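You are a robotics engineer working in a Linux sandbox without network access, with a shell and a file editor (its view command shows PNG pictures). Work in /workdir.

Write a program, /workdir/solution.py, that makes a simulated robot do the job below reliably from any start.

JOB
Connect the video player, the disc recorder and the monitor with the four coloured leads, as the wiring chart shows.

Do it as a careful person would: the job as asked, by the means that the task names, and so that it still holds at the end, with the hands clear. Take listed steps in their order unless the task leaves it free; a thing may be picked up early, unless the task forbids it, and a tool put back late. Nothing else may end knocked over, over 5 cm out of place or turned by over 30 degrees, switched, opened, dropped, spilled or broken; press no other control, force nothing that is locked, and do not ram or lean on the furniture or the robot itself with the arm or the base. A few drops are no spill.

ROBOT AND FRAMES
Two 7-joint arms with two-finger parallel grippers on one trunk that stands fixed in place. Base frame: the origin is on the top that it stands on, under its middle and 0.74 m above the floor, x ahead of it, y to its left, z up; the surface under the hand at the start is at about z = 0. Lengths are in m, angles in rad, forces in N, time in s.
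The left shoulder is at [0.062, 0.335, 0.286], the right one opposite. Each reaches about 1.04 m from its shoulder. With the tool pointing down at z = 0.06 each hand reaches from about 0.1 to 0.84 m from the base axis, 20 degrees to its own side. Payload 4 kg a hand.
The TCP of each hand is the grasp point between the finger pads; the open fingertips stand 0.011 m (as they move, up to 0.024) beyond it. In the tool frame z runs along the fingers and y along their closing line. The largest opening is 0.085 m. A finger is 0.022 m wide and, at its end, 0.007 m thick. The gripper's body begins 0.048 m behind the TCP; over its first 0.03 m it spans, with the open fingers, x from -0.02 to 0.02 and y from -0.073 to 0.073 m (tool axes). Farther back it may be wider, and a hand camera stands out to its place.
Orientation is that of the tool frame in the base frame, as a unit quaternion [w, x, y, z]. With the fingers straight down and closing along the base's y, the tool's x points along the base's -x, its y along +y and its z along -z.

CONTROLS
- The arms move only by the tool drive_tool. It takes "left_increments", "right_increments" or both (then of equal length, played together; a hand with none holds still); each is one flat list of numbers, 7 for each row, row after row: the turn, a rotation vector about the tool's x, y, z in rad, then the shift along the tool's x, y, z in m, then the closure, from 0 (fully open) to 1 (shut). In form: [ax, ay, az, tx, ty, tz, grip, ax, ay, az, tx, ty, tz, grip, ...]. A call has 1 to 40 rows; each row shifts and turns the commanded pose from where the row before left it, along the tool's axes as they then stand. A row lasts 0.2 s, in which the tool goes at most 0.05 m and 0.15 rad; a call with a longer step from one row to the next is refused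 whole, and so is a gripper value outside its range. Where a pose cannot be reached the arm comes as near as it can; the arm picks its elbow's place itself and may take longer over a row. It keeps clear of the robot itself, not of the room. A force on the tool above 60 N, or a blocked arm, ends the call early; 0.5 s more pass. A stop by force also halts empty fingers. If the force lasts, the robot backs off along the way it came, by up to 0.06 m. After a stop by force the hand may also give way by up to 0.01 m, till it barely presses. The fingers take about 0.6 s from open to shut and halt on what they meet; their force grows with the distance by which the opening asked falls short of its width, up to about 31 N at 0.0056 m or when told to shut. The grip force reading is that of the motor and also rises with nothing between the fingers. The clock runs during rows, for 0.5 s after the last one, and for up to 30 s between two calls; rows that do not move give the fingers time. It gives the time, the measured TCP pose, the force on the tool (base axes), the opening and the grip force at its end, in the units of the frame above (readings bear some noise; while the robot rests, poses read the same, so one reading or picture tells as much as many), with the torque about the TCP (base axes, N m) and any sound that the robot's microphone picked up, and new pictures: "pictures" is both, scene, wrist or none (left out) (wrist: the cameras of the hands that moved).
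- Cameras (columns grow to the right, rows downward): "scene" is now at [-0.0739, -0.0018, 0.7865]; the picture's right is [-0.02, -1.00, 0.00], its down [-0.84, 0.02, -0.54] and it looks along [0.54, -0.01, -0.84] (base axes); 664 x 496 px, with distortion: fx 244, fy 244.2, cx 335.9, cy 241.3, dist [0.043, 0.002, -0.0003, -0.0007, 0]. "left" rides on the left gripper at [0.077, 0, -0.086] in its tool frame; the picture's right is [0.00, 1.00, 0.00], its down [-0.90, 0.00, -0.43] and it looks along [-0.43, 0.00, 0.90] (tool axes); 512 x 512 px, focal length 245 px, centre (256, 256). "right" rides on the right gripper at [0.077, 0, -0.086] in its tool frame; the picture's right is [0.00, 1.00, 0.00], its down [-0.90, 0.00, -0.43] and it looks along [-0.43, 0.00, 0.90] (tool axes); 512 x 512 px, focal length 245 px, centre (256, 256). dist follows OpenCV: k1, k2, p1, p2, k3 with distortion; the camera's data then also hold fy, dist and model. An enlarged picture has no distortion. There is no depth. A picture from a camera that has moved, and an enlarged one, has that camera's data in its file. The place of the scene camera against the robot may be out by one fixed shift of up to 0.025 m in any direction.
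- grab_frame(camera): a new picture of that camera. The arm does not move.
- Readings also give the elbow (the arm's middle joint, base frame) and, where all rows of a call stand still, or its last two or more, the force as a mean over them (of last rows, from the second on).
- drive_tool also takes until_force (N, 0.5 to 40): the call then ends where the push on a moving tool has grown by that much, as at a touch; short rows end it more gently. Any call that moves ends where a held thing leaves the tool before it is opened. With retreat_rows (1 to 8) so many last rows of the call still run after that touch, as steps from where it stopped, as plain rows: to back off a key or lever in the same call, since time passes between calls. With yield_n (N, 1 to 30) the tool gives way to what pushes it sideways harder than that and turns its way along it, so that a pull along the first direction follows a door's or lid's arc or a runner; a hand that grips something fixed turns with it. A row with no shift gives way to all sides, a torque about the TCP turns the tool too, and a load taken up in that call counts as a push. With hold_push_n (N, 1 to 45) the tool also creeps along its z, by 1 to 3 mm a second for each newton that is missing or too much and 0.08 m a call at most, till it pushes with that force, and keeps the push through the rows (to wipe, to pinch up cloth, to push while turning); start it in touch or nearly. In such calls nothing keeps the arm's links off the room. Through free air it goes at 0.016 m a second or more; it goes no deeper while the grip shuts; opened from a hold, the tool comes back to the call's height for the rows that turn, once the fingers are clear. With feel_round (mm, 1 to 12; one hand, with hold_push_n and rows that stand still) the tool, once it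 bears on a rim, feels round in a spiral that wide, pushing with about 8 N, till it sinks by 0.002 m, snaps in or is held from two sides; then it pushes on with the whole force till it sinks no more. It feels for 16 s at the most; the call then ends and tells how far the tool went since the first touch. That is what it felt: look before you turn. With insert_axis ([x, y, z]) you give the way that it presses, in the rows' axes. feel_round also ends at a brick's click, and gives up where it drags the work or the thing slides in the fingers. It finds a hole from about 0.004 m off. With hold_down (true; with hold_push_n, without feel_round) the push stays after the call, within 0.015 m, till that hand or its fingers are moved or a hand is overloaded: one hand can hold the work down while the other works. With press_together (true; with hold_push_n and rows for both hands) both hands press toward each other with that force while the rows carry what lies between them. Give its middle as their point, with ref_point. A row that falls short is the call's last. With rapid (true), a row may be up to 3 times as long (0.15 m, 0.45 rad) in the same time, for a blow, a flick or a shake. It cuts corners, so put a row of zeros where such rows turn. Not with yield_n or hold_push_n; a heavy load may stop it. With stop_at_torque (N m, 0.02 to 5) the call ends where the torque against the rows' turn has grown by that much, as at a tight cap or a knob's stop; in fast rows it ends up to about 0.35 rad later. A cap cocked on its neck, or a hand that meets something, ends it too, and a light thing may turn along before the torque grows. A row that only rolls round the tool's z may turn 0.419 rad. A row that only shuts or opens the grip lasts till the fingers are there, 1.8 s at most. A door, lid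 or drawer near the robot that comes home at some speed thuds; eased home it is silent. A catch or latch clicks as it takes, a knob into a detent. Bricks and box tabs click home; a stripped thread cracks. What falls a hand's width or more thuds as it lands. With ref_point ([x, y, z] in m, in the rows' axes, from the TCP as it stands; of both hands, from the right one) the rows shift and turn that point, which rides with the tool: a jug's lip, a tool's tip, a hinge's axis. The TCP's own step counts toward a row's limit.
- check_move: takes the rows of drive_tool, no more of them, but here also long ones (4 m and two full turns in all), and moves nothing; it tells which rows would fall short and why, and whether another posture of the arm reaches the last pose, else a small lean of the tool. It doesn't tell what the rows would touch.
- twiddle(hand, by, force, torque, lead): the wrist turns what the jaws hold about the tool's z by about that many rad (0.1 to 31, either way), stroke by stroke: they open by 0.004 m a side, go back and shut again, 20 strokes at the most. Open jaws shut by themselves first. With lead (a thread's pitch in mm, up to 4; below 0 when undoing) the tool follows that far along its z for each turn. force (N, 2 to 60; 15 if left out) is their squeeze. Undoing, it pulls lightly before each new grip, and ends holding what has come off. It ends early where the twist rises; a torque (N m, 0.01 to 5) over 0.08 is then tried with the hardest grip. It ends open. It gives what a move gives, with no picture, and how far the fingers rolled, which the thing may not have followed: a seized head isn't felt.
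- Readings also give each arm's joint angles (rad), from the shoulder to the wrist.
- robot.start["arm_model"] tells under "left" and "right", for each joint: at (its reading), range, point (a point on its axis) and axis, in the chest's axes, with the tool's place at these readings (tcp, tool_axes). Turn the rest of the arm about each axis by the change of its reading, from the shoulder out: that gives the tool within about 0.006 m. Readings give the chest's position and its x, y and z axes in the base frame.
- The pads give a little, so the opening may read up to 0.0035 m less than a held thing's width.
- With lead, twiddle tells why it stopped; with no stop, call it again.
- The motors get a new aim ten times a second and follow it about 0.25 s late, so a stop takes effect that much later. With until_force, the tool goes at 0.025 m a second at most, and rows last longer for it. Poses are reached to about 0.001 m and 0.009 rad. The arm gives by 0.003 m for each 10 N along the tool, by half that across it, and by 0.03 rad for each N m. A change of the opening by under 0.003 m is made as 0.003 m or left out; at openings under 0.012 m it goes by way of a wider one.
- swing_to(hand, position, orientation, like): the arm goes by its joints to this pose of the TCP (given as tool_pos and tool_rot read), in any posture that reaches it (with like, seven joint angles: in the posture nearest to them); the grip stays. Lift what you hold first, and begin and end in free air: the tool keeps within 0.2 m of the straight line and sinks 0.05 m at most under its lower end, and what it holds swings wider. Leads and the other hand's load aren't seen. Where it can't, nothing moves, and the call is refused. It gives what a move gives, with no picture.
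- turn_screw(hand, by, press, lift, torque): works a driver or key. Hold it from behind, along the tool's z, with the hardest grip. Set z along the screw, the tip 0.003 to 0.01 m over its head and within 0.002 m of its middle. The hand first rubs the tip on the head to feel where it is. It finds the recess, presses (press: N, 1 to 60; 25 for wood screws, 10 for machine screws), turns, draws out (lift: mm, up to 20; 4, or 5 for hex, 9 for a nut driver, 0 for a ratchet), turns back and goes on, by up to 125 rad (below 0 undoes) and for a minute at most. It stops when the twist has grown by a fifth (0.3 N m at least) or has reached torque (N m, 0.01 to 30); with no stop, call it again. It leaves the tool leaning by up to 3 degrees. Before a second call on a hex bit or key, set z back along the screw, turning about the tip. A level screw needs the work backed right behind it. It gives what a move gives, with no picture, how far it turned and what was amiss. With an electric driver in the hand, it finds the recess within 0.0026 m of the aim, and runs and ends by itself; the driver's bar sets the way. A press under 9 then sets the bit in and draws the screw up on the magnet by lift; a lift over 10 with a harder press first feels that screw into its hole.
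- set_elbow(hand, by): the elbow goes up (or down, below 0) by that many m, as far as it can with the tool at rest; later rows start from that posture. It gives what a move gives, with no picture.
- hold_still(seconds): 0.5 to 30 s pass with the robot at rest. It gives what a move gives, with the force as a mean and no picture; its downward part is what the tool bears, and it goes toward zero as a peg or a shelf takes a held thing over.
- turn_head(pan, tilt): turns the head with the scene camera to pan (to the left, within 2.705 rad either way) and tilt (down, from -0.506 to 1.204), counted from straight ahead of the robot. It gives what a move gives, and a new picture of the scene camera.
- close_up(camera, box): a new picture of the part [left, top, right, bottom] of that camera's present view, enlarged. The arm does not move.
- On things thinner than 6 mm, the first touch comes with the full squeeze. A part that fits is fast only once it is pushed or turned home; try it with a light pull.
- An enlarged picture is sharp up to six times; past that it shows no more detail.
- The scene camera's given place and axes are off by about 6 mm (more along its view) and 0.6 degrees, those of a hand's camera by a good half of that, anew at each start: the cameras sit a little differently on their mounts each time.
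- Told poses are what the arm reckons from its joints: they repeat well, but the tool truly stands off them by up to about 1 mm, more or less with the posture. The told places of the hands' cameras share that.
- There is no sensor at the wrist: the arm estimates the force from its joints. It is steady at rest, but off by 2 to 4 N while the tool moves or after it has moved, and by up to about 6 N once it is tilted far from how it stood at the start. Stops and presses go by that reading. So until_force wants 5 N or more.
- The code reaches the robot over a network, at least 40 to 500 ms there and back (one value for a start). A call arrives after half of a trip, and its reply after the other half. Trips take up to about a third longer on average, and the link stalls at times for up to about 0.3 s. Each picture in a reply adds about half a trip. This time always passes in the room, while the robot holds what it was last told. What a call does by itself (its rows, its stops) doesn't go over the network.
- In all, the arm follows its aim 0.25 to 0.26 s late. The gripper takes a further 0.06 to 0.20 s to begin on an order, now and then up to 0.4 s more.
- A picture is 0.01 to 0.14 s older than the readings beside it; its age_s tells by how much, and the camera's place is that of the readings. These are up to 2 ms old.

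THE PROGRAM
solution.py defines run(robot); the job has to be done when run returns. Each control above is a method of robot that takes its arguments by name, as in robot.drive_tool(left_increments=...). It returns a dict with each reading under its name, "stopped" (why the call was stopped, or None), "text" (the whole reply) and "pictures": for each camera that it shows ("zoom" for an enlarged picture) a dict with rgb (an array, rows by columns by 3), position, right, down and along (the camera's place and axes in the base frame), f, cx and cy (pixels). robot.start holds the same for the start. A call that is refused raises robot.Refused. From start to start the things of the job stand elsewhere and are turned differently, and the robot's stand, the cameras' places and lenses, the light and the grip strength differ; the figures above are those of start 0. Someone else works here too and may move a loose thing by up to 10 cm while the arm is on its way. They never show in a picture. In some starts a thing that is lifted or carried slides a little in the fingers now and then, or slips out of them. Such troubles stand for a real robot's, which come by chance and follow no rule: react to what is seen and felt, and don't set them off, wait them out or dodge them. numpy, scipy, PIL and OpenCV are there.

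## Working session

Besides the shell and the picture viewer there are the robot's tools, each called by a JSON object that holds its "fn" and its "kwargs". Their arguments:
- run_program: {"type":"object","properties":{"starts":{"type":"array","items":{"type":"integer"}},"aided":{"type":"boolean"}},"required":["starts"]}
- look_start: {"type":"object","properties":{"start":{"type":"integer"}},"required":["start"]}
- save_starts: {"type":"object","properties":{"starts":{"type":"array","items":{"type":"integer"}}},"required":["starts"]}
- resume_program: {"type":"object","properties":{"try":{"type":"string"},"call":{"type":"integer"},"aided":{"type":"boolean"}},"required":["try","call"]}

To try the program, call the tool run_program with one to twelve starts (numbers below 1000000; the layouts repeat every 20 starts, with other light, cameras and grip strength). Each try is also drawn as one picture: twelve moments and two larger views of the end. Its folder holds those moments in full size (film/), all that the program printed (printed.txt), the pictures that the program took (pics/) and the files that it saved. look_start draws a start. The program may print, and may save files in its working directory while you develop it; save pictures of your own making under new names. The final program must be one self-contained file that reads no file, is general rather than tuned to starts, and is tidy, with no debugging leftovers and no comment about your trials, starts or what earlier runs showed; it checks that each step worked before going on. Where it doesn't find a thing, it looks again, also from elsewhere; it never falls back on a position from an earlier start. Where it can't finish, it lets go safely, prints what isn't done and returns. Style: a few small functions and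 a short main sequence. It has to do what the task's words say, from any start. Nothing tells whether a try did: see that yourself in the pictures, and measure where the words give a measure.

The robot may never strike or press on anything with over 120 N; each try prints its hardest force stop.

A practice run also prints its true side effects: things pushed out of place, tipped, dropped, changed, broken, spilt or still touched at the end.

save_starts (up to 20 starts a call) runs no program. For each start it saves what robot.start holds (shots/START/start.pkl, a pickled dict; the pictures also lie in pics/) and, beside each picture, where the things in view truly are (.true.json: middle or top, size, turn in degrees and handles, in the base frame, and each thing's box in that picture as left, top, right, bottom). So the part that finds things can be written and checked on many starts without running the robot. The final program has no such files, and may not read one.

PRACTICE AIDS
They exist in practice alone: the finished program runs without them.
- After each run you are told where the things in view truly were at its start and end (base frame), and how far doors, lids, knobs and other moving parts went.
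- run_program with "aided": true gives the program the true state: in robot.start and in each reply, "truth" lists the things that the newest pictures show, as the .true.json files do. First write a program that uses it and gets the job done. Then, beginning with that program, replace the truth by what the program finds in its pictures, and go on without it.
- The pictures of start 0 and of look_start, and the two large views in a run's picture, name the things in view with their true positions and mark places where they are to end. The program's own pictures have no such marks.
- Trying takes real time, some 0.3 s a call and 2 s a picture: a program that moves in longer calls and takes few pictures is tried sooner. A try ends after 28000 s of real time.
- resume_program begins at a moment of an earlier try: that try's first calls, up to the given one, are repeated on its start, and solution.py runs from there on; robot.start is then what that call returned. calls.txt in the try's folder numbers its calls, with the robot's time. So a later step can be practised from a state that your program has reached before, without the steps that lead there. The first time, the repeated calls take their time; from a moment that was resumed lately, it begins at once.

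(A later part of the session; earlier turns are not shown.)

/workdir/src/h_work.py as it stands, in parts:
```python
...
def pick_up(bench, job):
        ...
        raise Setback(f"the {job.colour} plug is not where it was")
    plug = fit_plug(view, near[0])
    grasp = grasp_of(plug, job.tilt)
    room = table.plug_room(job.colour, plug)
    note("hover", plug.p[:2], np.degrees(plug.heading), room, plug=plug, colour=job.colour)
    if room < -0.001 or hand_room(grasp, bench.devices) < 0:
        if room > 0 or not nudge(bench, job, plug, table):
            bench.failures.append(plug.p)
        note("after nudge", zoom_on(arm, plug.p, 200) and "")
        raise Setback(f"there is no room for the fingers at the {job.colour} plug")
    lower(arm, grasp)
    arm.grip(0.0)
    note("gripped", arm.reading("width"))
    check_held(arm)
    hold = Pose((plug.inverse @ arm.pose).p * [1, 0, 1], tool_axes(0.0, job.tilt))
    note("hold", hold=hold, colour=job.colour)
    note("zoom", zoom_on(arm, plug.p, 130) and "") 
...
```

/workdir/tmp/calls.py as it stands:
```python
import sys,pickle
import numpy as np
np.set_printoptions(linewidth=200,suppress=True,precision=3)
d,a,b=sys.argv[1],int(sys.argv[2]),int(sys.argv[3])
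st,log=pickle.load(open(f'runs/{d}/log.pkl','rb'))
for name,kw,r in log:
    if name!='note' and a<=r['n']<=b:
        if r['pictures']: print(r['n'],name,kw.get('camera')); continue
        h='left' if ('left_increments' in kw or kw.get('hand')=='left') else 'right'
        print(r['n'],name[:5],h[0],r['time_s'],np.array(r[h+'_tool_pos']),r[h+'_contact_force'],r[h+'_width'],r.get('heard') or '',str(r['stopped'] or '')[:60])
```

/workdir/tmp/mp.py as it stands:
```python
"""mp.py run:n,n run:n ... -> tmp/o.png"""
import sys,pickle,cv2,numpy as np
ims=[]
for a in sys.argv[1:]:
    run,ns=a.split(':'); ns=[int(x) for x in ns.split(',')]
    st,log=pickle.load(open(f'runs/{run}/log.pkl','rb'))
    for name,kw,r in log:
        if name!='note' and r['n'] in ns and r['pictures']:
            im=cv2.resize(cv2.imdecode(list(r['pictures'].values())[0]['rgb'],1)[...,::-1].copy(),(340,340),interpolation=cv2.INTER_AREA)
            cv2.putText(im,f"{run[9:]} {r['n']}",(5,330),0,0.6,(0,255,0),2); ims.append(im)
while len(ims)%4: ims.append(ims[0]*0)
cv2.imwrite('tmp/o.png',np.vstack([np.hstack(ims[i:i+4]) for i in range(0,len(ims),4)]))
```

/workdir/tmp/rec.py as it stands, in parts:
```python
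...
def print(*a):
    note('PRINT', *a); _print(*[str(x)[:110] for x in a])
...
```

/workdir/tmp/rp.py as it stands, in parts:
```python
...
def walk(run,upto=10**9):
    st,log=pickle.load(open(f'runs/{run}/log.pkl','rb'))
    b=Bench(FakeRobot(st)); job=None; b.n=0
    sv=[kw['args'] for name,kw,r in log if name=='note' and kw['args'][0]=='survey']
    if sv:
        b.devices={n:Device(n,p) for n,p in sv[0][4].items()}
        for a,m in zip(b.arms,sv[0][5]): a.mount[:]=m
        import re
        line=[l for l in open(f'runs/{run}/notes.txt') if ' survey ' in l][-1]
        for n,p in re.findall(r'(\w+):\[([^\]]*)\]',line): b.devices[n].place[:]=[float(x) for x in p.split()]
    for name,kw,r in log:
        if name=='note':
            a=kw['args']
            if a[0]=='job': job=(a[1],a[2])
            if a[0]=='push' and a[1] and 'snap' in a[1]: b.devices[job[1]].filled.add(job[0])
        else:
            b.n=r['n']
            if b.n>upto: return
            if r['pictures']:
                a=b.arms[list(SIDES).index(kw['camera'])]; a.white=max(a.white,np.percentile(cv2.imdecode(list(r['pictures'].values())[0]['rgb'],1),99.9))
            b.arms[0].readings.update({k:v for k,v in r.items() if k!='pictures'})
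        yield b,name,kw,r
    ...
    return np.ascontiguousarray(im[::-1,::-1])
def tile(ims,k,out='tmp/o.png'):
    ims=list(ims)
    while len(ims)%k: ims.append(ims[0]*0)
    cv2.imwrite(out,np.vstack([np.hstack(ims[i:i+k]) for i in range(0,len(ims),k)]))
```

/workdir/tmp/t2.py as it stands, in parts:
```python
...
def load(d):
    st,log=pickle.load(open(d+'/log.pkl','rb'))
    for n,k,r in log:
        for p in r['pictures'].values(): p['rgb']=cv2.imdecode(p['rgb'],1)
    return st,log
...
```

{"fn": "run_program", "kwargs": {"starts": [240,260,233,253,229,249,211,231,205,246,221,217]}}

```text
start 240: the program ran to its end; ended at 707 s after 333 calls; force stops 0; side effects: none; picture: runs/041_start240/film.png
truly, at the start (base frame, m): yellow lead middle [0.397, 0.128, 0.003]; yellow plug middle [0.379, 0.35, 0.006], turned 5.0 degrees; yellow plug middle [0.427, -0.092, 0.006], turned -169.0 degrees; white lead middle [0.407, -0.053, 0.004]; white plug middle [0.433, 0.152, 0.006], turned -162.0 degrees; white plug middle [0.356, -0.264, 0.006], turned 1.0 degrees; red lead middle [0.369, -0.023, 0.003]; red plug middle [0.372, 0.196, 0.006], turned -16.0 degrees; red plug middle [0.414, -0.24, 0.006], turned -169.0 degrees; blue lead middle [0.24, -0.124, 0.003]; blue plug middle [0.215, 0.098, 0.006], turned 7.0 degrees; blue plug middle [0.261, -0.346, 0.006], turned -175.0 degrees; disc recorder middle [0.585, -0.075, 0.055], turned -90.0 degrees; video monitor middle [0.585, -0.344, 0.117], turned -89.0 degrees; video player middle [0.585, 0.27, 0.05], turned -90.0 degrees
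truly, at the end (base frame, m): yellow lead middle [0.381, 0.105, 0.028]; yellow plug middle [0.463, 0.23, 0.042], turned -90.0 degrees; yellow plug middle [0.463, 0.03, 0.043], turned -88.0 degrees; white lead middle [0.39, 0.032, 0.022]; white plug middle [0.463, 0.179, 0.042], turned 91.0 degrees; white plug middle [0.464, -0.02, 0.042], turned -90.0 degrees; red lead middle [0.357, 0.014, 0.019]; red plug middle [0.463, 0.13, 0.042], turned -82.0 degrees; red plug middle [0.463, -0.07, 0.042], turned -93.0 degrees; blue lead middle [0.368, -0.16, 0.022]; blue plug middle [0.463, -0.135, 0.042], turned -90.0 degrees; blue plug middle [0.462, -0.275, 0.042], turned -90.0 degrees; video monitor middle [0.585, -0.344, 0.117], turned -89.0 degrees; video player middle [0.585, 0.27, 0.05], turned -90.0 degrees
Setback: there is no room for the fingers at the red plug
Setback: there is no room for the fingers at the yellow plug

start 260: the program ran to its end; ended at 618 s after 306 calls; force stops 0; side effects: none; picture: runs/041_start260/film.png
truly, at the start (base frame, m): yellow lead middle [0.397, 0.128, 0.003]; yellow plug middle [0.379, 0.35, 0.006], turned 5.0 degrees; yellow plug middle [0.427, -0.092, 0.006], turned -169.0 degrees; white lead middle [0.407, -0.053, 0.004]; white plug middle [0.433, 0.152, 0.006], turned -162.0 degrees; white plug middle [0.356, -0.264, 0.006], turned 1.0 degrees; red lead middle [0.369, -0.023, 0.003]; red plug middle [0.372, 0.196, 0.006], turned -16.0 degrees; red plug middle [0.414, -0.24, 0.006], turned -169.0 degrees; blue lead middle [0.24, -0.124, 0.003]; blue plug middle [0.215, 0.098, 0.006], turned 7.0 degrees; blue plug middle [0.261, -0.346, 0.006], turned -175.0 degrees; video monitor middle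 [0.585, -0.344, 0.117], turned -89.0 degrees; video player middle [0.585, 0.27, 0.05], turned -90.0 degrees; disc recorder middle [0.585, -0.075, 0.055], turned -90.0 degrees
truly, at the end (base frame, m): yellow lead middle [0.358, 0.108, 0.025]; yellow plug middle [0.463, 0.23, 0.042], turned -89.0 degrees; yellow plug middle [0.463, 0.03, 0.042], turned -89.0 degrees; white lead middle [0.353, 0.081, 0.02]; white plug middle [0.463, 0.18, 0.042], turned -89.0 degrees; white plug middle [0.463, -0.02, 0.042], turned -98.0 degrees; red lead middle [0.379, -0.01, 0.02]; red plug middle [0.463, 0.13, 0.042], turned 90.0 degrees; red plug middle [0.463, -0.07, 0.042], turned 81.0 degrees; blue lead middle [0.351, -0.184, 0.018]; blue plug middle [0.463, -0.135, 0.042], turned -85.0 degrees; blue plug middle [0.462, -0.275, 0.042], turned -93.0 degrees; video monitor middle [0.585, -0.344, 0.117], turned -89.0 degrees; video player middle [0.585, 0.27, 0.05], turned -90.0 degrees
Setback: there is no room for the fingers at the red plug

start 233: the program ran to its end; ended at 596 s after 297 calls; force stops 0; side effects: none; picture: runs/041_start233/film.png
truly, at the start (base frame, m): yellow lead middle [0.302, 0.054, 0.003]; yellow plug middle [0.292, 0.277, 0.006], turned 3.0 degrees; yellow plug middle [0.307, -0.169, 0.006], turned -179.0 degrees; white lead middle [0.253, 0.059, 0.003]; white plug middle [0.237, 0.281, 0.006], turned 4.0 degrees; white plug middle [0.266, -0.164, 0.006], turned -177.0 degrees; red lead middle [0.155, -0.004, 0.003]; red plug middle [0.118, 0.216, 0.006], turned 11.0 degrees; red plug middle [0.189, -0.224, 0.006], turned -172.0 degrees; blue lead middle [0.14, -0.211, 0.003]; blue plug middle [0.158, 0.011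, 0.006], turned -174.0 degrees; blue plug middle [0.119, -0.433, 0.006], turned 172.0 degrees; video player middle [0.459, 0.177, 0.05], turned -82.0 degrees; video monitor middle [0.426, -0.453, 0.117], turned -96.0 degrees; disc recorder middle [0.468, -0.18, 0.055], turned -90.0 degrees; leaflet middle [0.734, -0.1, 0.133], turned 90.0 degrees
truly, at the end (base frame, m): yellow lead middle [0.233, 0.018, 0.02]; yellow plug middle [0.344, 0.12, 0.042], turned -79.0 degrees; yellow plug middle [0.346, -0.076, 0.042], turned -91.0 degrees; white lead middle [0.24, -0.017, 0.023]; white plug middle [0.352, 0.07, 0.042], turned 94.0 degrees; white plug middle [0.346, -0.126, 0.042], turned -90.0 degrees; red lead middle [0.255, -0.115, 0.024]; red plug middle [0.359, 0.021, 0.042], turned 60.0 degrees; red plug middle [0.346, -0.176, 0.042], turned -91.0 degrees; blue lead middle [0.246, -0.247, 0.033]; blue plug middle [0.346, -0.241, 0.042], turned -90.0 degrees; blue plug middle [0.312, -0.37, 0.042], turned 84.0 degrees; video monitor middle [0.426, -0.453, 0.117], turned -96.0 degrees; disc recorder middle [0.468, -0.18, 0.055], turned -90.0 degrees; video player middle [0.459, 0.177, 0.05], turned -82.0 degrees

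start 253: the program ran to its end; ended at 940 s after 461 calls; force stops 0; side effects: none; picture: runs/041_start253/film.png
truly, at the start (base frame, m): yellow lead middle [0.302, 0.054, 0.003]; yellow plug middle [0.292, 0.276, 0.006], turned 2.0 degrees; yellow plug middle [0.307, -0.169, 0.006], turned -179.0 degrees; white lead middle [0.253, 0.059, 0.003]; white plug middle [0.237, 0.281, 0.006], turned 4.0 degrees; white plug middle [0.266, -0.164, 0.006], turned -177.0 degrees; red lead middle [0.155, -0.004, 0.003]; red plug middle [0.118, 0.216, 0.006], turned 11.0 degrees; red plug middle [0.189, -0.224, 0.006], turned -172.0 degrees; blue lead middle [0.14, -0.211, 0.003]; blue plug middle [0.159, 0.011, 0.006], turned -174.0 degrees; video monitor middle [0.426, -0.453, 0.117], turned -96.0 degrees; video player middle [0.459, 0.177, 0.05], turned -82.0 degrees; leaflet middle [0.734, -0.1, 0.133], turned 90.0 degrees; disc recorder middle [0.468, -0.18, 0.055], turned -90.0 degrees
truly, at the end (base frame, m): yellow lead middle [0.238, -0.001, 0.021]; yellow plug middle [0.344, 0.12, 0.042], turned -79.0 degrees; yellow plug middle [0.346, -0.076, 0.042], turned -91.0 degrees; white lead middle [0.237, -0.034, 0.022]; white plug middle [0.351, 0.07, 0.042], turned -80.0 degrees; white plug middle [0.346, -0.126, 0.042], turned -91.0 degrees; red lead middle [0.242, -0.087, 0.025]; red plug middle [0.359, 0.021, 0.042], turned -81.0 degrees; red plug middle [0.346, -0.176, 0.042], turned -112.0 degrees; blue lead middle [0.216, -0.309, 0.018]; blue plug middle [0.346, -0.241, 0.042], turned -91.0 degrees; blue plug middle [0.312, -0.37, 0.042], turned 84.0 degrees; video monitor middle [0.426, -0.453, 0.117], turned -96.0 degrees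; disc recorder middle [0.468, -0.18, 0.055], turned -90.0 degrees; video player middle [0.459, 0.177, 0.05], turned -82.0 degrees
Setback: there is no room for the fingers at the blue plug
Setback: there is no room for the fingers at the blue plug
Setback: there is no room for the fingers at the blue plug
Setback: there is no room for the fingers at the blue plug

start 229: the program ran to its end; ended at 644 s after 310 calls; force stops 0; side effects: none; picture: runs/041_start229/film.png
truly, at the start (base frame, m): yellow lead middle [0.365, 0.193, 0.003]; yellow plug middle [0.386, 0.415, 0.006], turned -5.0 degrees; yellow plug middle [0.341, -0.028, 0.006], turned 174.0 degrees; white lead middle [0.289, 0.211, 0.003]; white plug middle [0.288, 0.434, 0.006], turned 0.0 degrees; white plug middle [0.286, -0.012, 0.006], turned 179.0 degrees; red lead middle [0.168, 0.047, 0.003]; red plug middle [0.208, 0.265, 0.006], turned -6.0 degrees; red plug middle [0.121, -0.171, 0.006], turned 168.0 degrees; blue lead middle [0.165, 0.174, 0.003]; blue plug middle [0.184, -0.048, 0.006], turned -172.0 degrees; disc recorder middle [0.526, 0.017, 0.055], turned -92.0 degrees; video player middle [0.535, 0.37, 0.05], turned -90.0 degrees; video monitor middle [0.509, -0.257, 0.117], turned -98.0 degrees
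truly, at the end (base frame, m): yellow lead middle [0.3, 0.229, 0.021]; yellow plug middle [0.413, 0.33, 0.042], turned 88.0 degrees; yellow plug middle [0.407, 0.125, 0.042], turned -103.0 degrees; white lead middle [0.299, 0.18, 0.02]; white plug middle [0.413, 0.28, 0.042], turned 88.0 degrees; white plug middle [0.405, 0.075, 0.042], turned -105.0 degrees; red lead middle [0.313, 0.096, 0.026]; red plug middle [0.413, 0.23, 0.042], turned -87.0 degrees; red plug middle [0.404, 0.025, 0.042], turned -92.0 degrees; blue lead middle [0.29, -0.076, 0.019]; blue plug middle [0.402, -0.04, 0.042], turned 88.0 degrees; blue plug middle [0.399, -0.17, 0.042], turned 82.0 degrees; video monitor middle [0.51, -0.257, 0.117], turned -98.0 degrees; video player middle [0.535, 0.37, 0.05], turned -90.0 degrees
Setback: the yellow plug is not where it was
Setback: there is no room for the fingers at the blue plug

start 249: the program ran to its end; ended at 812 s after 372 calls; force stops 0; side effects: none; picture: runs/041_start249/film.png
truly, at the start (base frame, m): yellow lead middle [0.365, 0.193, 0.003]; yellow plug middle [0.386, 0.415, 0.006], turned -5.0 degrees; yellow plug middle [0.341, -0.028, 0.006], turned 174.0 degrees; white lead middle [0.289, 0.211, 0.003]; white plug middle [0.288, 0.434, 0.006], turned 0.0 degrees; white plug middle [0.286, -0.012, 0.006], turned 179.0 degrees; red lead middle [0.168, 0.047, 0.003]; red plug middle [0.208, 0.265, 0.006], turned -6.0 degrees; red plug middle [0.121, -0.171, 0.006], turned 168.0 degrees; blue lead middle [0.165, 0.174, 0.003]; blue plug middle [0.184, -0.048, 0.006], turned -172.0 degrees; video player middle [0.535, 0.37, 0.05], turned -90.0 degrees; disc recorder middle [0.526, 0.017, 0.055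], turned -92.0 degrees; video monitor middle [0.509, -0.257, 0.117], turned -98.0 degrees
truly, at the end (base frame, m): yellow lead middle [0.299, 0.23, 0.022]; yellow plug middle [0.413, 0.33, 0.042], turned -88.0 degrees; yellow plug middle [0.408, 0.126, 0.042], turned -93.0 degrees; white lead middle [0.299, 0.18, 0.021]; white plug middle [0.413, 0.28, 0.042], turned -88.0 degrees; white plug middle [0.406, 0.076, 0.042], turned -98.0 degrees; red lead middle [0.309, 0.098, 0.027]; red plug middle [0.413, 0.229, 0.042], turned -87.0 degrees; red plug middle [0.404, 0.026, 0.042], turned -92.0 degrees; blue lead middle [0.294, -0.073, 0.02]; blue plug middle [0.402, -0.039, 0.042], turned 88.0 degrees; blue plug middle [0.4, -0.17, 0.042], turned 82.0 degrees; video monitor middle [0.51, -0.257, 0.117], turned -99.0 degrees; video player middle [0.535, 0.37, 0.05], turned -90.0 degrees
Setback: there is no room for the fingers at the blue plug
Setback: the recorder's blue socket is not before the plug
Setback: there is no room for the fingers at the blue plug

start 211: the program ran to its end; ended at 760 s after 322 calls; force stops 0; side effects: none; picture: runs/041_start211/film.png
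truly, at the start (base frame, m): yellow lead middle [0.406, 0.099, 0.003]; yellow plug middle [0.403, 0.322, 0.006], turned 1.0 degrees; yellow plug middle [0.405, -0.124, 0.006], turned 180.0 degrees; white lead middle [0.33, 0.041, 0.003]; white plug middle [0.359, 0.262, 0.006], turned -7.0 degrees; white plug middle [0.297, -0.179, 0.006], turned 171.0 degrees; red lead middle [0.287, 0.148, 0.003]; red plug middle [0.296, 0.371, 0.006], turned -2.0 degrees; red plug middle [0.273, -0.074, 0.006], turned 173.0 degrees; blue lead middle [0.27, -0.073, 0.003]; blue plug middle [0.254, 0.149, 0.006], turned 4.0 degrees; blue plug middle [0.281, -0.296, 0.006], turned -177.0 degrees; video player middle [0.553, 0.272, 0.05], turned -86.0 degrees; video monitor middle [0.507, -0.375, 0.117], turned -120.0 degrees; disc recorder middle [0.563, -0.073, 0.055], turned -89.0 degrees
truly, at the end (base frame, m): yellow lead middle [0.324, 0.122, 0.022]; yellow plug middle [0.434, 0.224, 0.042], turned -86.0 degrees; yellow plug middle [0.439, 0.03, 0.042], turned -90.0 degrees; white lead middle [0.328, 0.068, 0.02]; white plug middle [0.437, 0.174, 0.042], turned -83.0 degrees; white plug middle [0.44, -0.02, 0.042], turned -89.0 degrees; red lead middle [0.329, 0.027, 0.023]; red plug middle [0.441, 0.124, 0.042], turned 93.0 degrees; red plug middle [0.441, -0.07, 0.042], turned -90.0 degrees; blue lead middle [0.322, -0.179, 0.023]; blue plug middle [0.442, -0.135, 0.042], turned -90.0 degrees; blue plug middle [0.436, -0.254, 0.042], turned -122.0 degrees; video monitor middle [0.507, -0.375, 0.117], turned -120.0 degrees; video player middle [0.553, 0.272, 0.05], turned -86.0 degrees
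Setback: there is no room for the fingers at the red plug
Setback: there is no room for the fingers at the blue plug

start 231: the program ran to its end; ended at 698 s after 324 calls; force stops 0; side effects: none; picture: runs/041_start231/film.png
truly, at the start (base frame, m): yellow lead middle [0.406, 0.099, 0.003]; yellow plug middle [0.403, 0.322, 0.006], turned 1.0 degrees; yellow plug middle [0.405, -0.124, 0.006], turned 180.0 degrees; white lead middle [0.33, 0.041, 0.003]; white plug middle [0.359, 0.262, 0.006], turned -7.0 degrees; white plug middle [0.297, -0.179, 0.006], turned 171.0 degrees; red lead middle [0.287, 0.148, 0.003]; red plug middle [0.296, 0.371, 0.006], turned -2.0 degrees; red plug middle [0.273, -0.074, 0.006], turned 173.0 degrees; blue lead middle [0.27, -0.073, 0.003]; blue plug middle [0.254, 0.149, 0.006], turned 4.0 degrees; blue plug middle [0.281, -0.296, 0.006], turned -177.0 degrees; video player middle [0.553, 0.272, 0.05], turned -86.0 degrees; video monitor middle [0.507, -0.375, 0.117], turned -120.0 degrees; disc recorder middle [0.563, -0.073, 0.055], turned -89.0 degrees
truly, at the end (base frame, m): yellow lead middle [0.324, 0.122, 0.022]; yellow plug middle [0.434, 0.224, 0.042], turned -86.0 degrees; yellow plug middle [0.439, 0.03, 0.042], turned -90.0 degrees; white lead middle [0.328, 0.068, 0.02]; white plug middle [0.437, 0.174, 0.042], turned 93.0 degrees; white plug middle [0.44, -0.02, 0.042], turned -90.0 degrees; red lead middle [0.329, 0.027, 0.023]; red plug middle [0.441, 0.124, 0.042], turned 93.0 degrees; red plug middle [0.441, -0.07, 0.042], turned -89.0 degrees; blue lead middle [0.322, -0.179, 0.022]; blue plug middle [0.442, -0.135, 0.042], turned -95.0 degrees; blue plug middle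 [0.435, -0.254, 0.042], turned -124.0 degrees; video monitor middle [0.507, -0.375, 0.117], turned -120.0 degrees; video player middle [0.553, 0.272, 0.05], turned -86.0 degrees
Setback: there is no room for the fingers at the red plug
Setback: there is no room for the fingers at the blue plug

start 205: the program ran to its end; ended at 636 s after 282 calls; force stops 0; side effects: none; picture: runs/041_start205/film.png
truly, at the start (base frame, m): yellow lead middle [0.409, 0.029, 0.003]; yellow plug middle [0.393, 0.252, 0.006], turned 4.0 degrees; yellow plug middle [0.42, -0.194, 0.006], turned -177.0 degrees; white lead middle [0.369, 0.11, 0.003]; white plug middle [0.367, 0.333, 0.006], turned 0.0 degrees; white plug middle [0.366, -0.113, 0.006], turned 179.0 degrees; red lead middle [0.337, -0.055, 0.003]; red plug middle [0.299, 0.164, 0.006], turned 10.0 degrees; red plug middle [0.372, -0.276, 0.006], turned -172.0 degrees; blue lead middle [0.213, 0.093, 0.003]; blue plug middle [0.206, 0.316, 0.006], turned 2.0 degrees; blue plug middle [0.217, -0.13, 0.006], turned -179.0 degrees; disc recorder middle [0.585, -0.075, 0.055], turned -90.0 degrees; video monitor middle [0.584, -0.339, 0.117], turned -90.0 degrees; video player middle [0.559, 0.279, 0.05], turned -87.0 degrees
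truly, at the end (base frame, m): yellow lead middle [0.375, 0.081, 0.034]; yellow plug middle [0.44, 0.232, 0.042], turned -86.0 degrees; yellow plug middle [0.463, 0.03, 0.042], turned -89.0 degrees; white lead middle [0.342, 0.076, 0.022]; white plug middle [0.442, 0.182, 0.042], turned 91.0 degrees; white plug middle [0.463, -0.02, 0.042], turned -96.0 degrees; red lead middle [0.344, 0.024, 0.019]; red plug middle [0.445, 0.132, 0.042], turned -86.0 degrees; red plug middle [0.463, -0.07, 0.042], turned -99.0 degrees; blue lead middle [0.394, -0.133, 0.04]; blue plug middle [0.463, -0.135, 0.042], turned -85.0 degrees; blue plug middle [0.466, -0.266, 0.042], turned 91.0 degrees; video monitor middle [0.586, -0.338, 0.117], turned -91.0 degrees; video player middle [0.559, 0.279, 0.05], turned -87.0 degrees

start 246: the program ran to its end; ended at 576 s after 298 calls; force stops 0; side effects: none; picture: runs/041_start246/film.png
truly, at the start (base frame, m): yellow lead middle [0.355, 0.061, 0.003]; yellow plug middle [0.391, 0.281, 0.006], turned -9.0 degrees; yellow plug middle [0.32, -0.16, 0.006], turned 174.0 degrees; white lead middle [0.4, 0.104, 0.003]; white plug middle [0.437, 0.324, 0.006], turned -10.0 degrees; white plug middle [0.358, -0.115, 0.006], turned 169.0 degrees; red lead middle [0.299, -0.003, 0.003]; red plug middle [0.317, 0.219, 0.006], turned -2.0 degrees; red plug middle [0.272, -0.225, 0.006], turned 173.0 degrees; blue lead middle [0.268, -0.026, 0.003]; blue plug middle [0.207, 0.188, 0.006], turned 16.0 degrees; blue plug middle [0.327, -0.24, 0.006], turned -162.0 degrees; video player middle [0.582, 0.263, 0.05], turned -92.0 degrees; disc recorder middle [0.569, -0.078, 0.055], turned -90.0 degrees; video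 monitor middle [0.578, -0.338, 0.117], turned -91.0 degrees
truly, at the end (base frame, m): yellow lead middle [0.37, 0.096, 0.021]; yellow plug middle [0.459, 0.228, 0.042], turned 86.0 degrees; yellow plug middle [0.449, 0.039, 0.042], turned 86.0 degrees; white lead middle [0.34, 0.088, 0.02]; white plug middle [0.457, 0.178, 0.042], turned -90.0 degrees; white plug middle [0.447, -0.011, 0.042], turned 96.0 degrees; red lead middle [0.356, 0.056, 0.025]; red plug middle [0.455, 0.128, 0.042], turned -75.0 degrees; red plug middle [0.444, -0.061, 0.042], turned -99.0 degrees; blue lead middle [0.392, -0.118, 0.04]; blue plug middle [0.441, -0.126, 0.042], turned -94.0 degrees; blue plug middle [0.456, -0.265, 0.042], turned -94.0 degrees; video monitor middle [0.578, -0.338, 0.117], turned -91.0 degrees; video player middle [0.582, 0.263, 0.05], turned -92.0 degrees
Setback: the yellow lead is caught on something

start 221: the program ran to its end; ended at 657 s after 322 calls; force stops 0; side effects: none; picture: runs/041_start221/film.png
truly, at the start (base frame, m): yellow lead middle [0.413, 0.111, 0.003]; yellow plug middle [0.369, 0.327, 0.006], turned 17.0 degrees; yellow plug middle [0.424, -0.111, 0.006], turned -177.0 degrees; white lead middle [0.385, 0.016, 0.003]; white plug middle [0.371, 0.237, 0.006], turned 1.0 degrees; white plug middle [0.408, -0.205, 0.006], turned -175.0 degrees; red lead middle [0.3, 0.111, 0.003]; red plug middle [0.298, 0.334, 0.006], turned 1.0 degrees; red plug middle [0.298, -0.112, 0.006], turned 179.0 degrees; blue lead middle [0.199, -0.011, 0.003]; blue plug middle [0.189, 0.212, 0.006], turned 3.0 degrees; blue plug middle [0.204, -0.234, 0.006], turned -179.0 degrees; video monitor middle [0.55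, -0.351, 0.117], turned -91.0 degrees; disc recorder middle [0.571, -0.076, 0.055], turned -92.0 degrees; video player middle [0.552, 0.272, 0.05], turned -92.0 degrees
truly, at the end (base frame, m): yellow lead middle [0.344, 0.124, 0.024]; yellow plug middle [0.428, 0.236, 0.042], turned 85.0 degrees; yellow plug middle [0.453, 0.036, 0.042], turned -93.0 degrees; white lead middle [0.328, 0.084, 0.021]; white plug middle [0.427, 0.186, 0.042], turned 86.0 degrees; white plug middle [0.45, -0.014, 0.042], turned -93.0 degrees; red lead middle [0.327, 0.041, 0.019]; red plug middle [0.425, 0.136, 0.042], turned 85.0 degrees; red plug middle [0.448, -0.064, 0.042], turned -94.0 degrees; blue lead middle [0.324, -0.193, 0.022]; blue plug middle [0.444, -0.129, 0.042], turned 75.0 degrees; blue plug middle [0.429, -0.279, 0.042], turned -94.0 degrees; video monitor middle [0.55, -0.351, 0.117], turned -91.0 degrees; video player middle [0.552, 0.272, 0.05], turned -92.0 degrees
Setback: the left hand does not hold what it should
Setback: the right hand does not hold what it should

start 217: the program ran to its end; ended at 571 s after 292 calls; force stops 0; side effects: none; picture: runs/041_start217/film.png
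truly, at the start (base frame, m): yellow lead middle [0.366, 0.158, 0.004]; yellow plug middle [0.351, 0.38, 0.006], turned 180.0 degrees; yellow plug middle [0.385, -0.064, 0.006], turned 3.0 degrees; white lead middle [0.357, 0.069, 0.003]; white plug middle [0.37, 0.29, 0.006], turned 0.0 degrees; white plug middle [0.339, -0.153, 0.006], turned 176.0 degrees; red lead middle [0.269, 0.025, 0.008]; red plug middle [0.262, 0.248, 0.006], turned 2.0 degrees; red plug middle [0.258, -0.199, 0.006], turned 179.0 degrees; blue lead middle [0.264, -0.086, 0.003]; blue plug middle [0.229, 0.131, 0.006], turned 0.0 degrees; blue plug middle [0.325, -0.298, 0.006], turned -169.0 degrees; video player middle [0.552, 0.315, 0.05], turned -94.0 degrees; video monitor middle [0.568, -0.302, 0.117], turned -101.0 degrees; disc recorder middle [0.585, -0.025, 0.055], turned -90.0 degrees
truly, at the end (base frame, m): yellow lead middle [0.337, 0.178, 0.02]; yellow plug middle [0.427, 0.283, 0.042], turned 85.0 degrees; yellow plug middle [0.463, 0.08, 0.042], turned 96.0 degrees; white lead middle [0.342, 0.11, 0.02]; white plug middle [0.424, 0.233, 0.042], turned -93.0 degrees; white plug middle [0.463, 0.03, 0.042], turned -91.0 degrees; red lead middle [0.332, 0.075, 0.026]; red plug middle [0.42, 0.184, 0.042], turned -94.0 degrees; red plug middle [0.463, -0.02, 0.042], turned -90.0 degrees; blue lead middle [0.346, -0.143, 0.021]; blue plug middle [0.463, -0.085, 0.042], turned 86.0 degrees; blue plug middle [0.465, -0.208, 0.042], turned 77.0 degrees; video monitor middle [0.57, -0.302, 0.117], turned -102.0 degrees; video player middle [0.552, 0.315, 0.05], turned -94.0 degrees
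Setback: there is no room for the fingers at the white plug
Setback: there is no room for the fingers at the white plug
```

```bash
cd /workdir; python - <<'E'
import glob,re,pickle,cv2,numpy as np
ims=[]
for f in sorted(glob.glob('runs/041_*/notes.txt')):
    L=open(f).read().split('\n'); want={}
    for i,l in enumerate(L):
        if ' hover ' in l: hv=int(l.split()[0])
        if 'after nudge' in l:
            did=any(' nudge [' in x for x in L[i-3:i])
            nxt=[x for x in L[i+1:] if ' hover ' in x or ' drag ' in x][:1]
            want[hv]='N' if did else '-'; want[int(l.split()[0])]='> '+(('drag' if ' drag ' in nxt[0] else '%.0f'%(1e3*float(nxt[0].split()[-1]))) if nxt else '')
    if not want: continue
    st,log=pickle.load(open(f.replace('notes.txt','log.pkl'),'rb'))
    for name,kw,r in log:
        if name!='note' and r['n'] in want and r['pictures']:
            im=cv2.imdecode(list(r['pictures'].values())[0]['rgb'],1)[...,::-1].copy(); h=im.shape[0]
            im=cv2.resize(im[h//8:h*13//16,h*5//32:h*27//32],(170,170),interpolation=cv2.INTER_AREA)
            cv2.putText(im,f"{f[14:-10]}:{r['n']} {want[r['n']]}",(3,164),0,0.5,(0,255,0),2); ims.append(im)
while len(ims)%8: ims.append(ims[0]*0)
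cv2.imwrite('tmp/o.png',np.vstack([np.hstack(ims[i:i+8]) for i in range(0,len(ims),8)]))
E
grep -h "\[drive_tool\]\|\[swing_to\]" runs/041_*/notes.txt | cut -c1-130 | head; grep -B12 -A3 "caught on" runs/041_start246/notes.txt | grep -v follow | cut -c1-140
```

```text
 317 t=679.0    [drive_tool] None | heard snap
 282 t=551.9    [drive_tool] None | heard snap
 154 t=355.0    [drive_tool] None | heard snap
 206 t=411.1 hold
 215 t=432.9 brace [0.588 -0.136 0.133] [-0.0004 0.0004 0.0003] [-8.900 -5.700 26] None
 217 t=435.8 standoff 0.568 [0.0004 -0.0005 0.0000]
 219 t=440.6 push snap [0.0110 0.0000 0.0010] [-8.100 1.340 0.760]
 219 t=440.6 depth 0.0035 [0.0008 -0.0009]
 228 t=453.3 rank yr:0.0
 228 t=453.3 job yellow recorder right -1.870 0.200 0.0000 [0.326 -0.134] -91 0.900
 230 t=459.9 hover [0.326 -0.133] -92 0.0020
 232 t=464.7 down [-0.0001 0.0001 -0.0003] [1.300 1.300 1.100]
 233 t=465.8 gripped 0.0120
 233 t=465.8 hold
 241 t=477.7 PRINT Setback: the yellow lead is caught on something
 245 t=483.7 check blue recorder [0.153] [-0.0000]
 245 t=483.7 check red recorder [0.0273 0.242] [-0.252 -0.0000]
```

View /workdir/tmp/o.png

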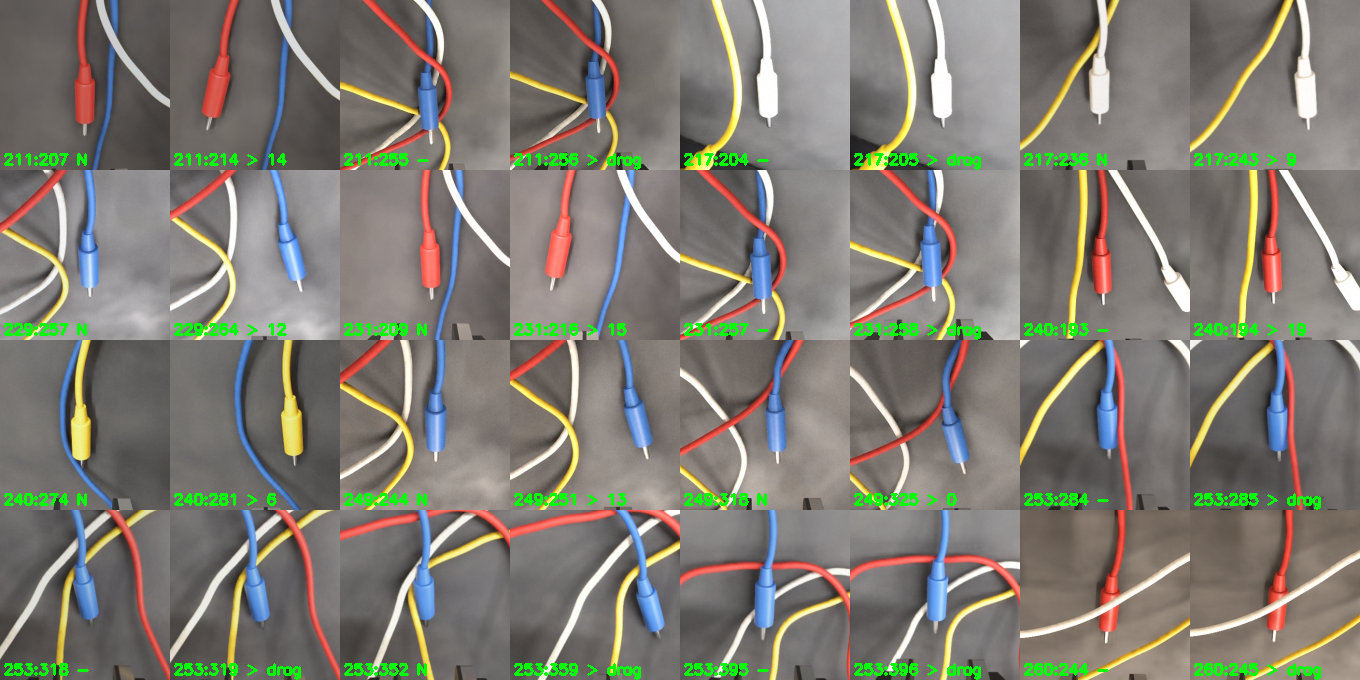

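```bash
cd /workdir && python tmp/calls.py 041_start246 233 243; python tmp/mp.py 041_start246:228,230,234,237; grep -c "caught on" runs/0{28,29,30,31,33,38,41}*/notes.txt | grep -v ":0"; grep -l "caught on" runs/032*/printed.txt
```

```text
233 drive r 465.8 [ 0.326 -0.125  0.026] [-0.8, 0.3, -0.2] 0.012  
234 close_up right
235 drive r 467.5 [ 0.326 -0.125  0.107] [0.0, -0.2, -2.2] 0.012  
236 swing r 470.5 [0.39  0.01  0.105] [6.3, -25.0, -7.8] 0.012  
237 close_up right
238 swing r 473.6 [ 0.326 -0.126  0.107] [-0.3, -1.2, 0.5] 0.012  
239 drive r 475.4 [ 0.326 -0.126  0.03 ] [-0.2, -0.7, -0.4] 0.012  
240 drive r 476.4 [ 0.326 -0.126  0.03 ] [-0.6, -0.6, -0.5] 0.0216  
241 drive r 477.7 [ 0.326 -0.116  0.11 ] [-1.4, -0.8, -0.1] 0.0216  
242 swing r 480.8 [ 0.232 -0.214  0.286] [-2.8, 0.1, -0.9] 0.0216  
243 swing l 483.7 [0.232 0.214 0.286] [0.8, 0.1, -0.5] 0.0216  
runs/029_start69/notes.txt:1
runs/029_start93/notes.txt:4
runs/031_start160/notes.txt:3
runs/041_start246/notes.txt:1
```

View /workdir/tmp/o.png

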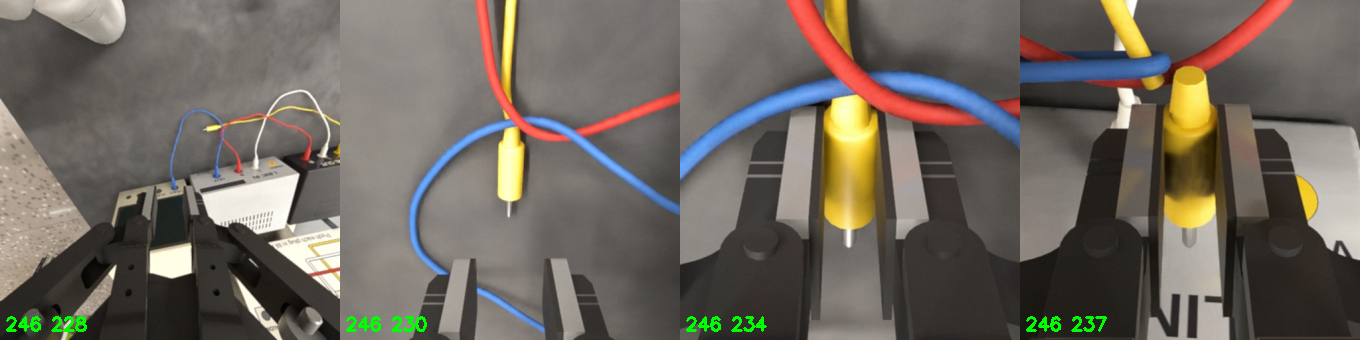

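```bash
cd /workdir && cat > tmp/e29.py <<'E'
"""forces at the ends of carries, and the size of the carries"""
import glob,pickle,numpy as np
F=[]
for f in sorted(glob.glob('runs/029_*/log.pkl')+glob.glob('runs/03[0138]_*/log.pkl')+glob.glob('runs/04[1-9]_*/log.pkl')):
    st,log=pickle.load(open(f,'rb')); on=False; prev=None
    for name,kw,r in log:
        if name=='note':
            if kw['args'][0]=='job': h=kw['args'][3]
            if kw['args'][0]=='hold': on=True; sw=[]; z=0; q0=np.array(prev[h+'_joint angles']); p0=np.array(prev[h+'_tool_pos'])
            continue
        if not r['pictures']: prev=r
        if on and name=='swing_to' and kw['hand']==h: sw.append(r)
        if on and name=='close_up' and sw:
            on=False; F.append((np.linalg.norm(sw[-1][h+'_contact_force']),f[5:-8],r['n'],len(sw),np.abs(np.array(sw[-1][h+'_joint angles'])-q0).max(),np.linalg.norm(np.array(sw[-1][h+'_tool_pos'])-p0)))
F.sort(); print(len(F),np.percentile([x[0] for x in F],[50,90,95]).round(1),[(round(x[0]),x[1][-7:],x[2]) for x in F[-18:]])
print('legs',np.bincount([x[3] for x in F]),'joint travel',np.percentile([x[4] for x in F],[10,50,90,99]).round(2),'dist',np.percentile([x[5] for x in F],[10,50,90,99]).round(2))
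E
python tmp/e29.py; for r in 031_start160 029_start93; do grep "caught on\| job \| drag \|push snap" runs/$r/notes.txt | awk '/ job /{j=$0;next} {if (!/ drag /) print j; print}' | grep -B1 -A4 "caught" | cut -c1-110; done
```

```text
516 [1.9 3.1 3.4] [(4, 'tart170', 105), (4, 'tart219', 292), (4, 'tart178', 31), (4, 'tart174', 56), (4, 'tart126', 74), (4, 'tart199', 374), (4, 'tart227', 127), (4, 'tart246', 80), (4, 'tart169', 143), (4, 'tart199', 241), (4, 'tart209', 308), (4, 'tart170', 184), (4, 'tart199', 181), (5, 'start60', 196), (5, 'tart174', 236), (7, 'tart160', 250), (27, 'tart246', 237), (27, 'start93', 260)]
legs [  0 442  55   7   6   2   3   0   0   0   0   1] joint travel [0.5  0.77 1.15 1.53] dist [0.1  0.17 0.27 0.37]
  77 t=185.1 job white player left -3.158 0.200 0.0000 [0.444 0.192] -4.893 0.100
  88 t=215.1 PRINT Setback: the white lead is caught on something
 100 t=237.2 job yellow player left -2.271 0.200 0.250 [0.381 0.346] 92 0.600
 117 t=277.2 push snap [0.0127 -0.0004 0.0009] [-11 -1.780 1.710]
 125 t=290.1 job yellow recorder right -2.195 0.330 0.0000 [0.429 -0.0891] -56 0.400
 142 t=330.4 push snap [0.0148 0.0005 -0.0004] [-12 -1.160 -0.120]
--
 218 t=490.8 job white player right -1.374 0.330 0.0000 [0.311 0.278] 60 0.600
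 229 t=521.8 PRINT Setback: the white lead is caught on something
 241 t=544.2 job white recorder right -2.467 0.200 0.0000 [0.336 -0.153] -56 0.600
 258 t=584.2 push snap [0.0151 -0.0002 0.0003] [-14 -2.230 0.760]
 267 t=598.6 job red player left -2.550 0.200 0.0000 [0.369 0.189] 63 0.700
 283 t=635.1 push snap [0.0139 -0.0003 0.0010] [-12 -1.010 2.160]
--
 291 t=648.6 job white player right -1.838 0.330 0.0000 [0.318 0.282] 45 0.500
 303 t=679.9 PRINT Setback: the white lead is caught on something
 315 t=700.7 drag white left -1.647 plug [0.443 0.194] 29 at [0.390 0.157] 45 0.150 [-0.0600 -0.0300] 0.0000
 328 t=729.8 job white player left -2.754 0.200 0.250 [0.363 0.161] 29 0.300
 345 t=767.4 push snap [0.0138 -0.0001 0.0013] [-12 -1.490 2.130]
 225 t=437.0 job blue monitor left 2.274 0.330 -0.700 [0.220 -0.302] -95 0.900
 237 t=464.6 PRINT Setback: the blue lead is caught on something
 310 t=596.5 drag blue left -0.604 plug [0.140 -0.122] -102 at [0.146 -0.0966] 75 0.150 [0.0600 -0.0300] 0.700
 310 t=596.5 job blue monitor left 1.308 0.330 -0.700 [0.199 -0.152] -105 1.500
 322 t=630.7 PRINT Setback: the blue lead is caught on something
 335 t=652.1 drag blue left -0.902 plug [0.144 -0.125] -96 at [0.153 -0.0666] 75 0.150 [0.0900 0.0300] 0.0000
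 335 t=652.1 job blue monitor left 0.652 0.200 -0.700 [0.205 -0.0519] -130 1.200
 346 t=680.0 PRINT Setback: the blue lead is caught on something
 359 t=699.7 drag blue left -0.888 plug [0.140 -0.123] -102 at [0.159 -0.0362] 90 0.150 [0.0900 0.0300] 0.0000
 359 t=699.7 job blue monitor left 0.963 0.200 -0.700 [0.179 -0.0918] -142 1.300
 369 t=722.6 PRINT Setback: the blue lead is caught on something
 381 t=741.2 drag blue left -0.797 plug [0.143 -0.122] -96 at [0.147 -0.0967] 75 0.150 [0.0600 0.0000] 0.700
 413 t=814.8 job blue monitor left -0.358 0.200 -0.700 [0.201 -0.128] -74 1.000
 430 t=850.2 push snap [0.0109 -0.0007 0.0008] [-10 3.330 0.410]
 465 t=917.4 drag blue left -0.961 plug [0.192 -0.0119] 86 at [0.191 -0.0374] 90 0.150 [0.0300 -0.0300] 0.0000
```

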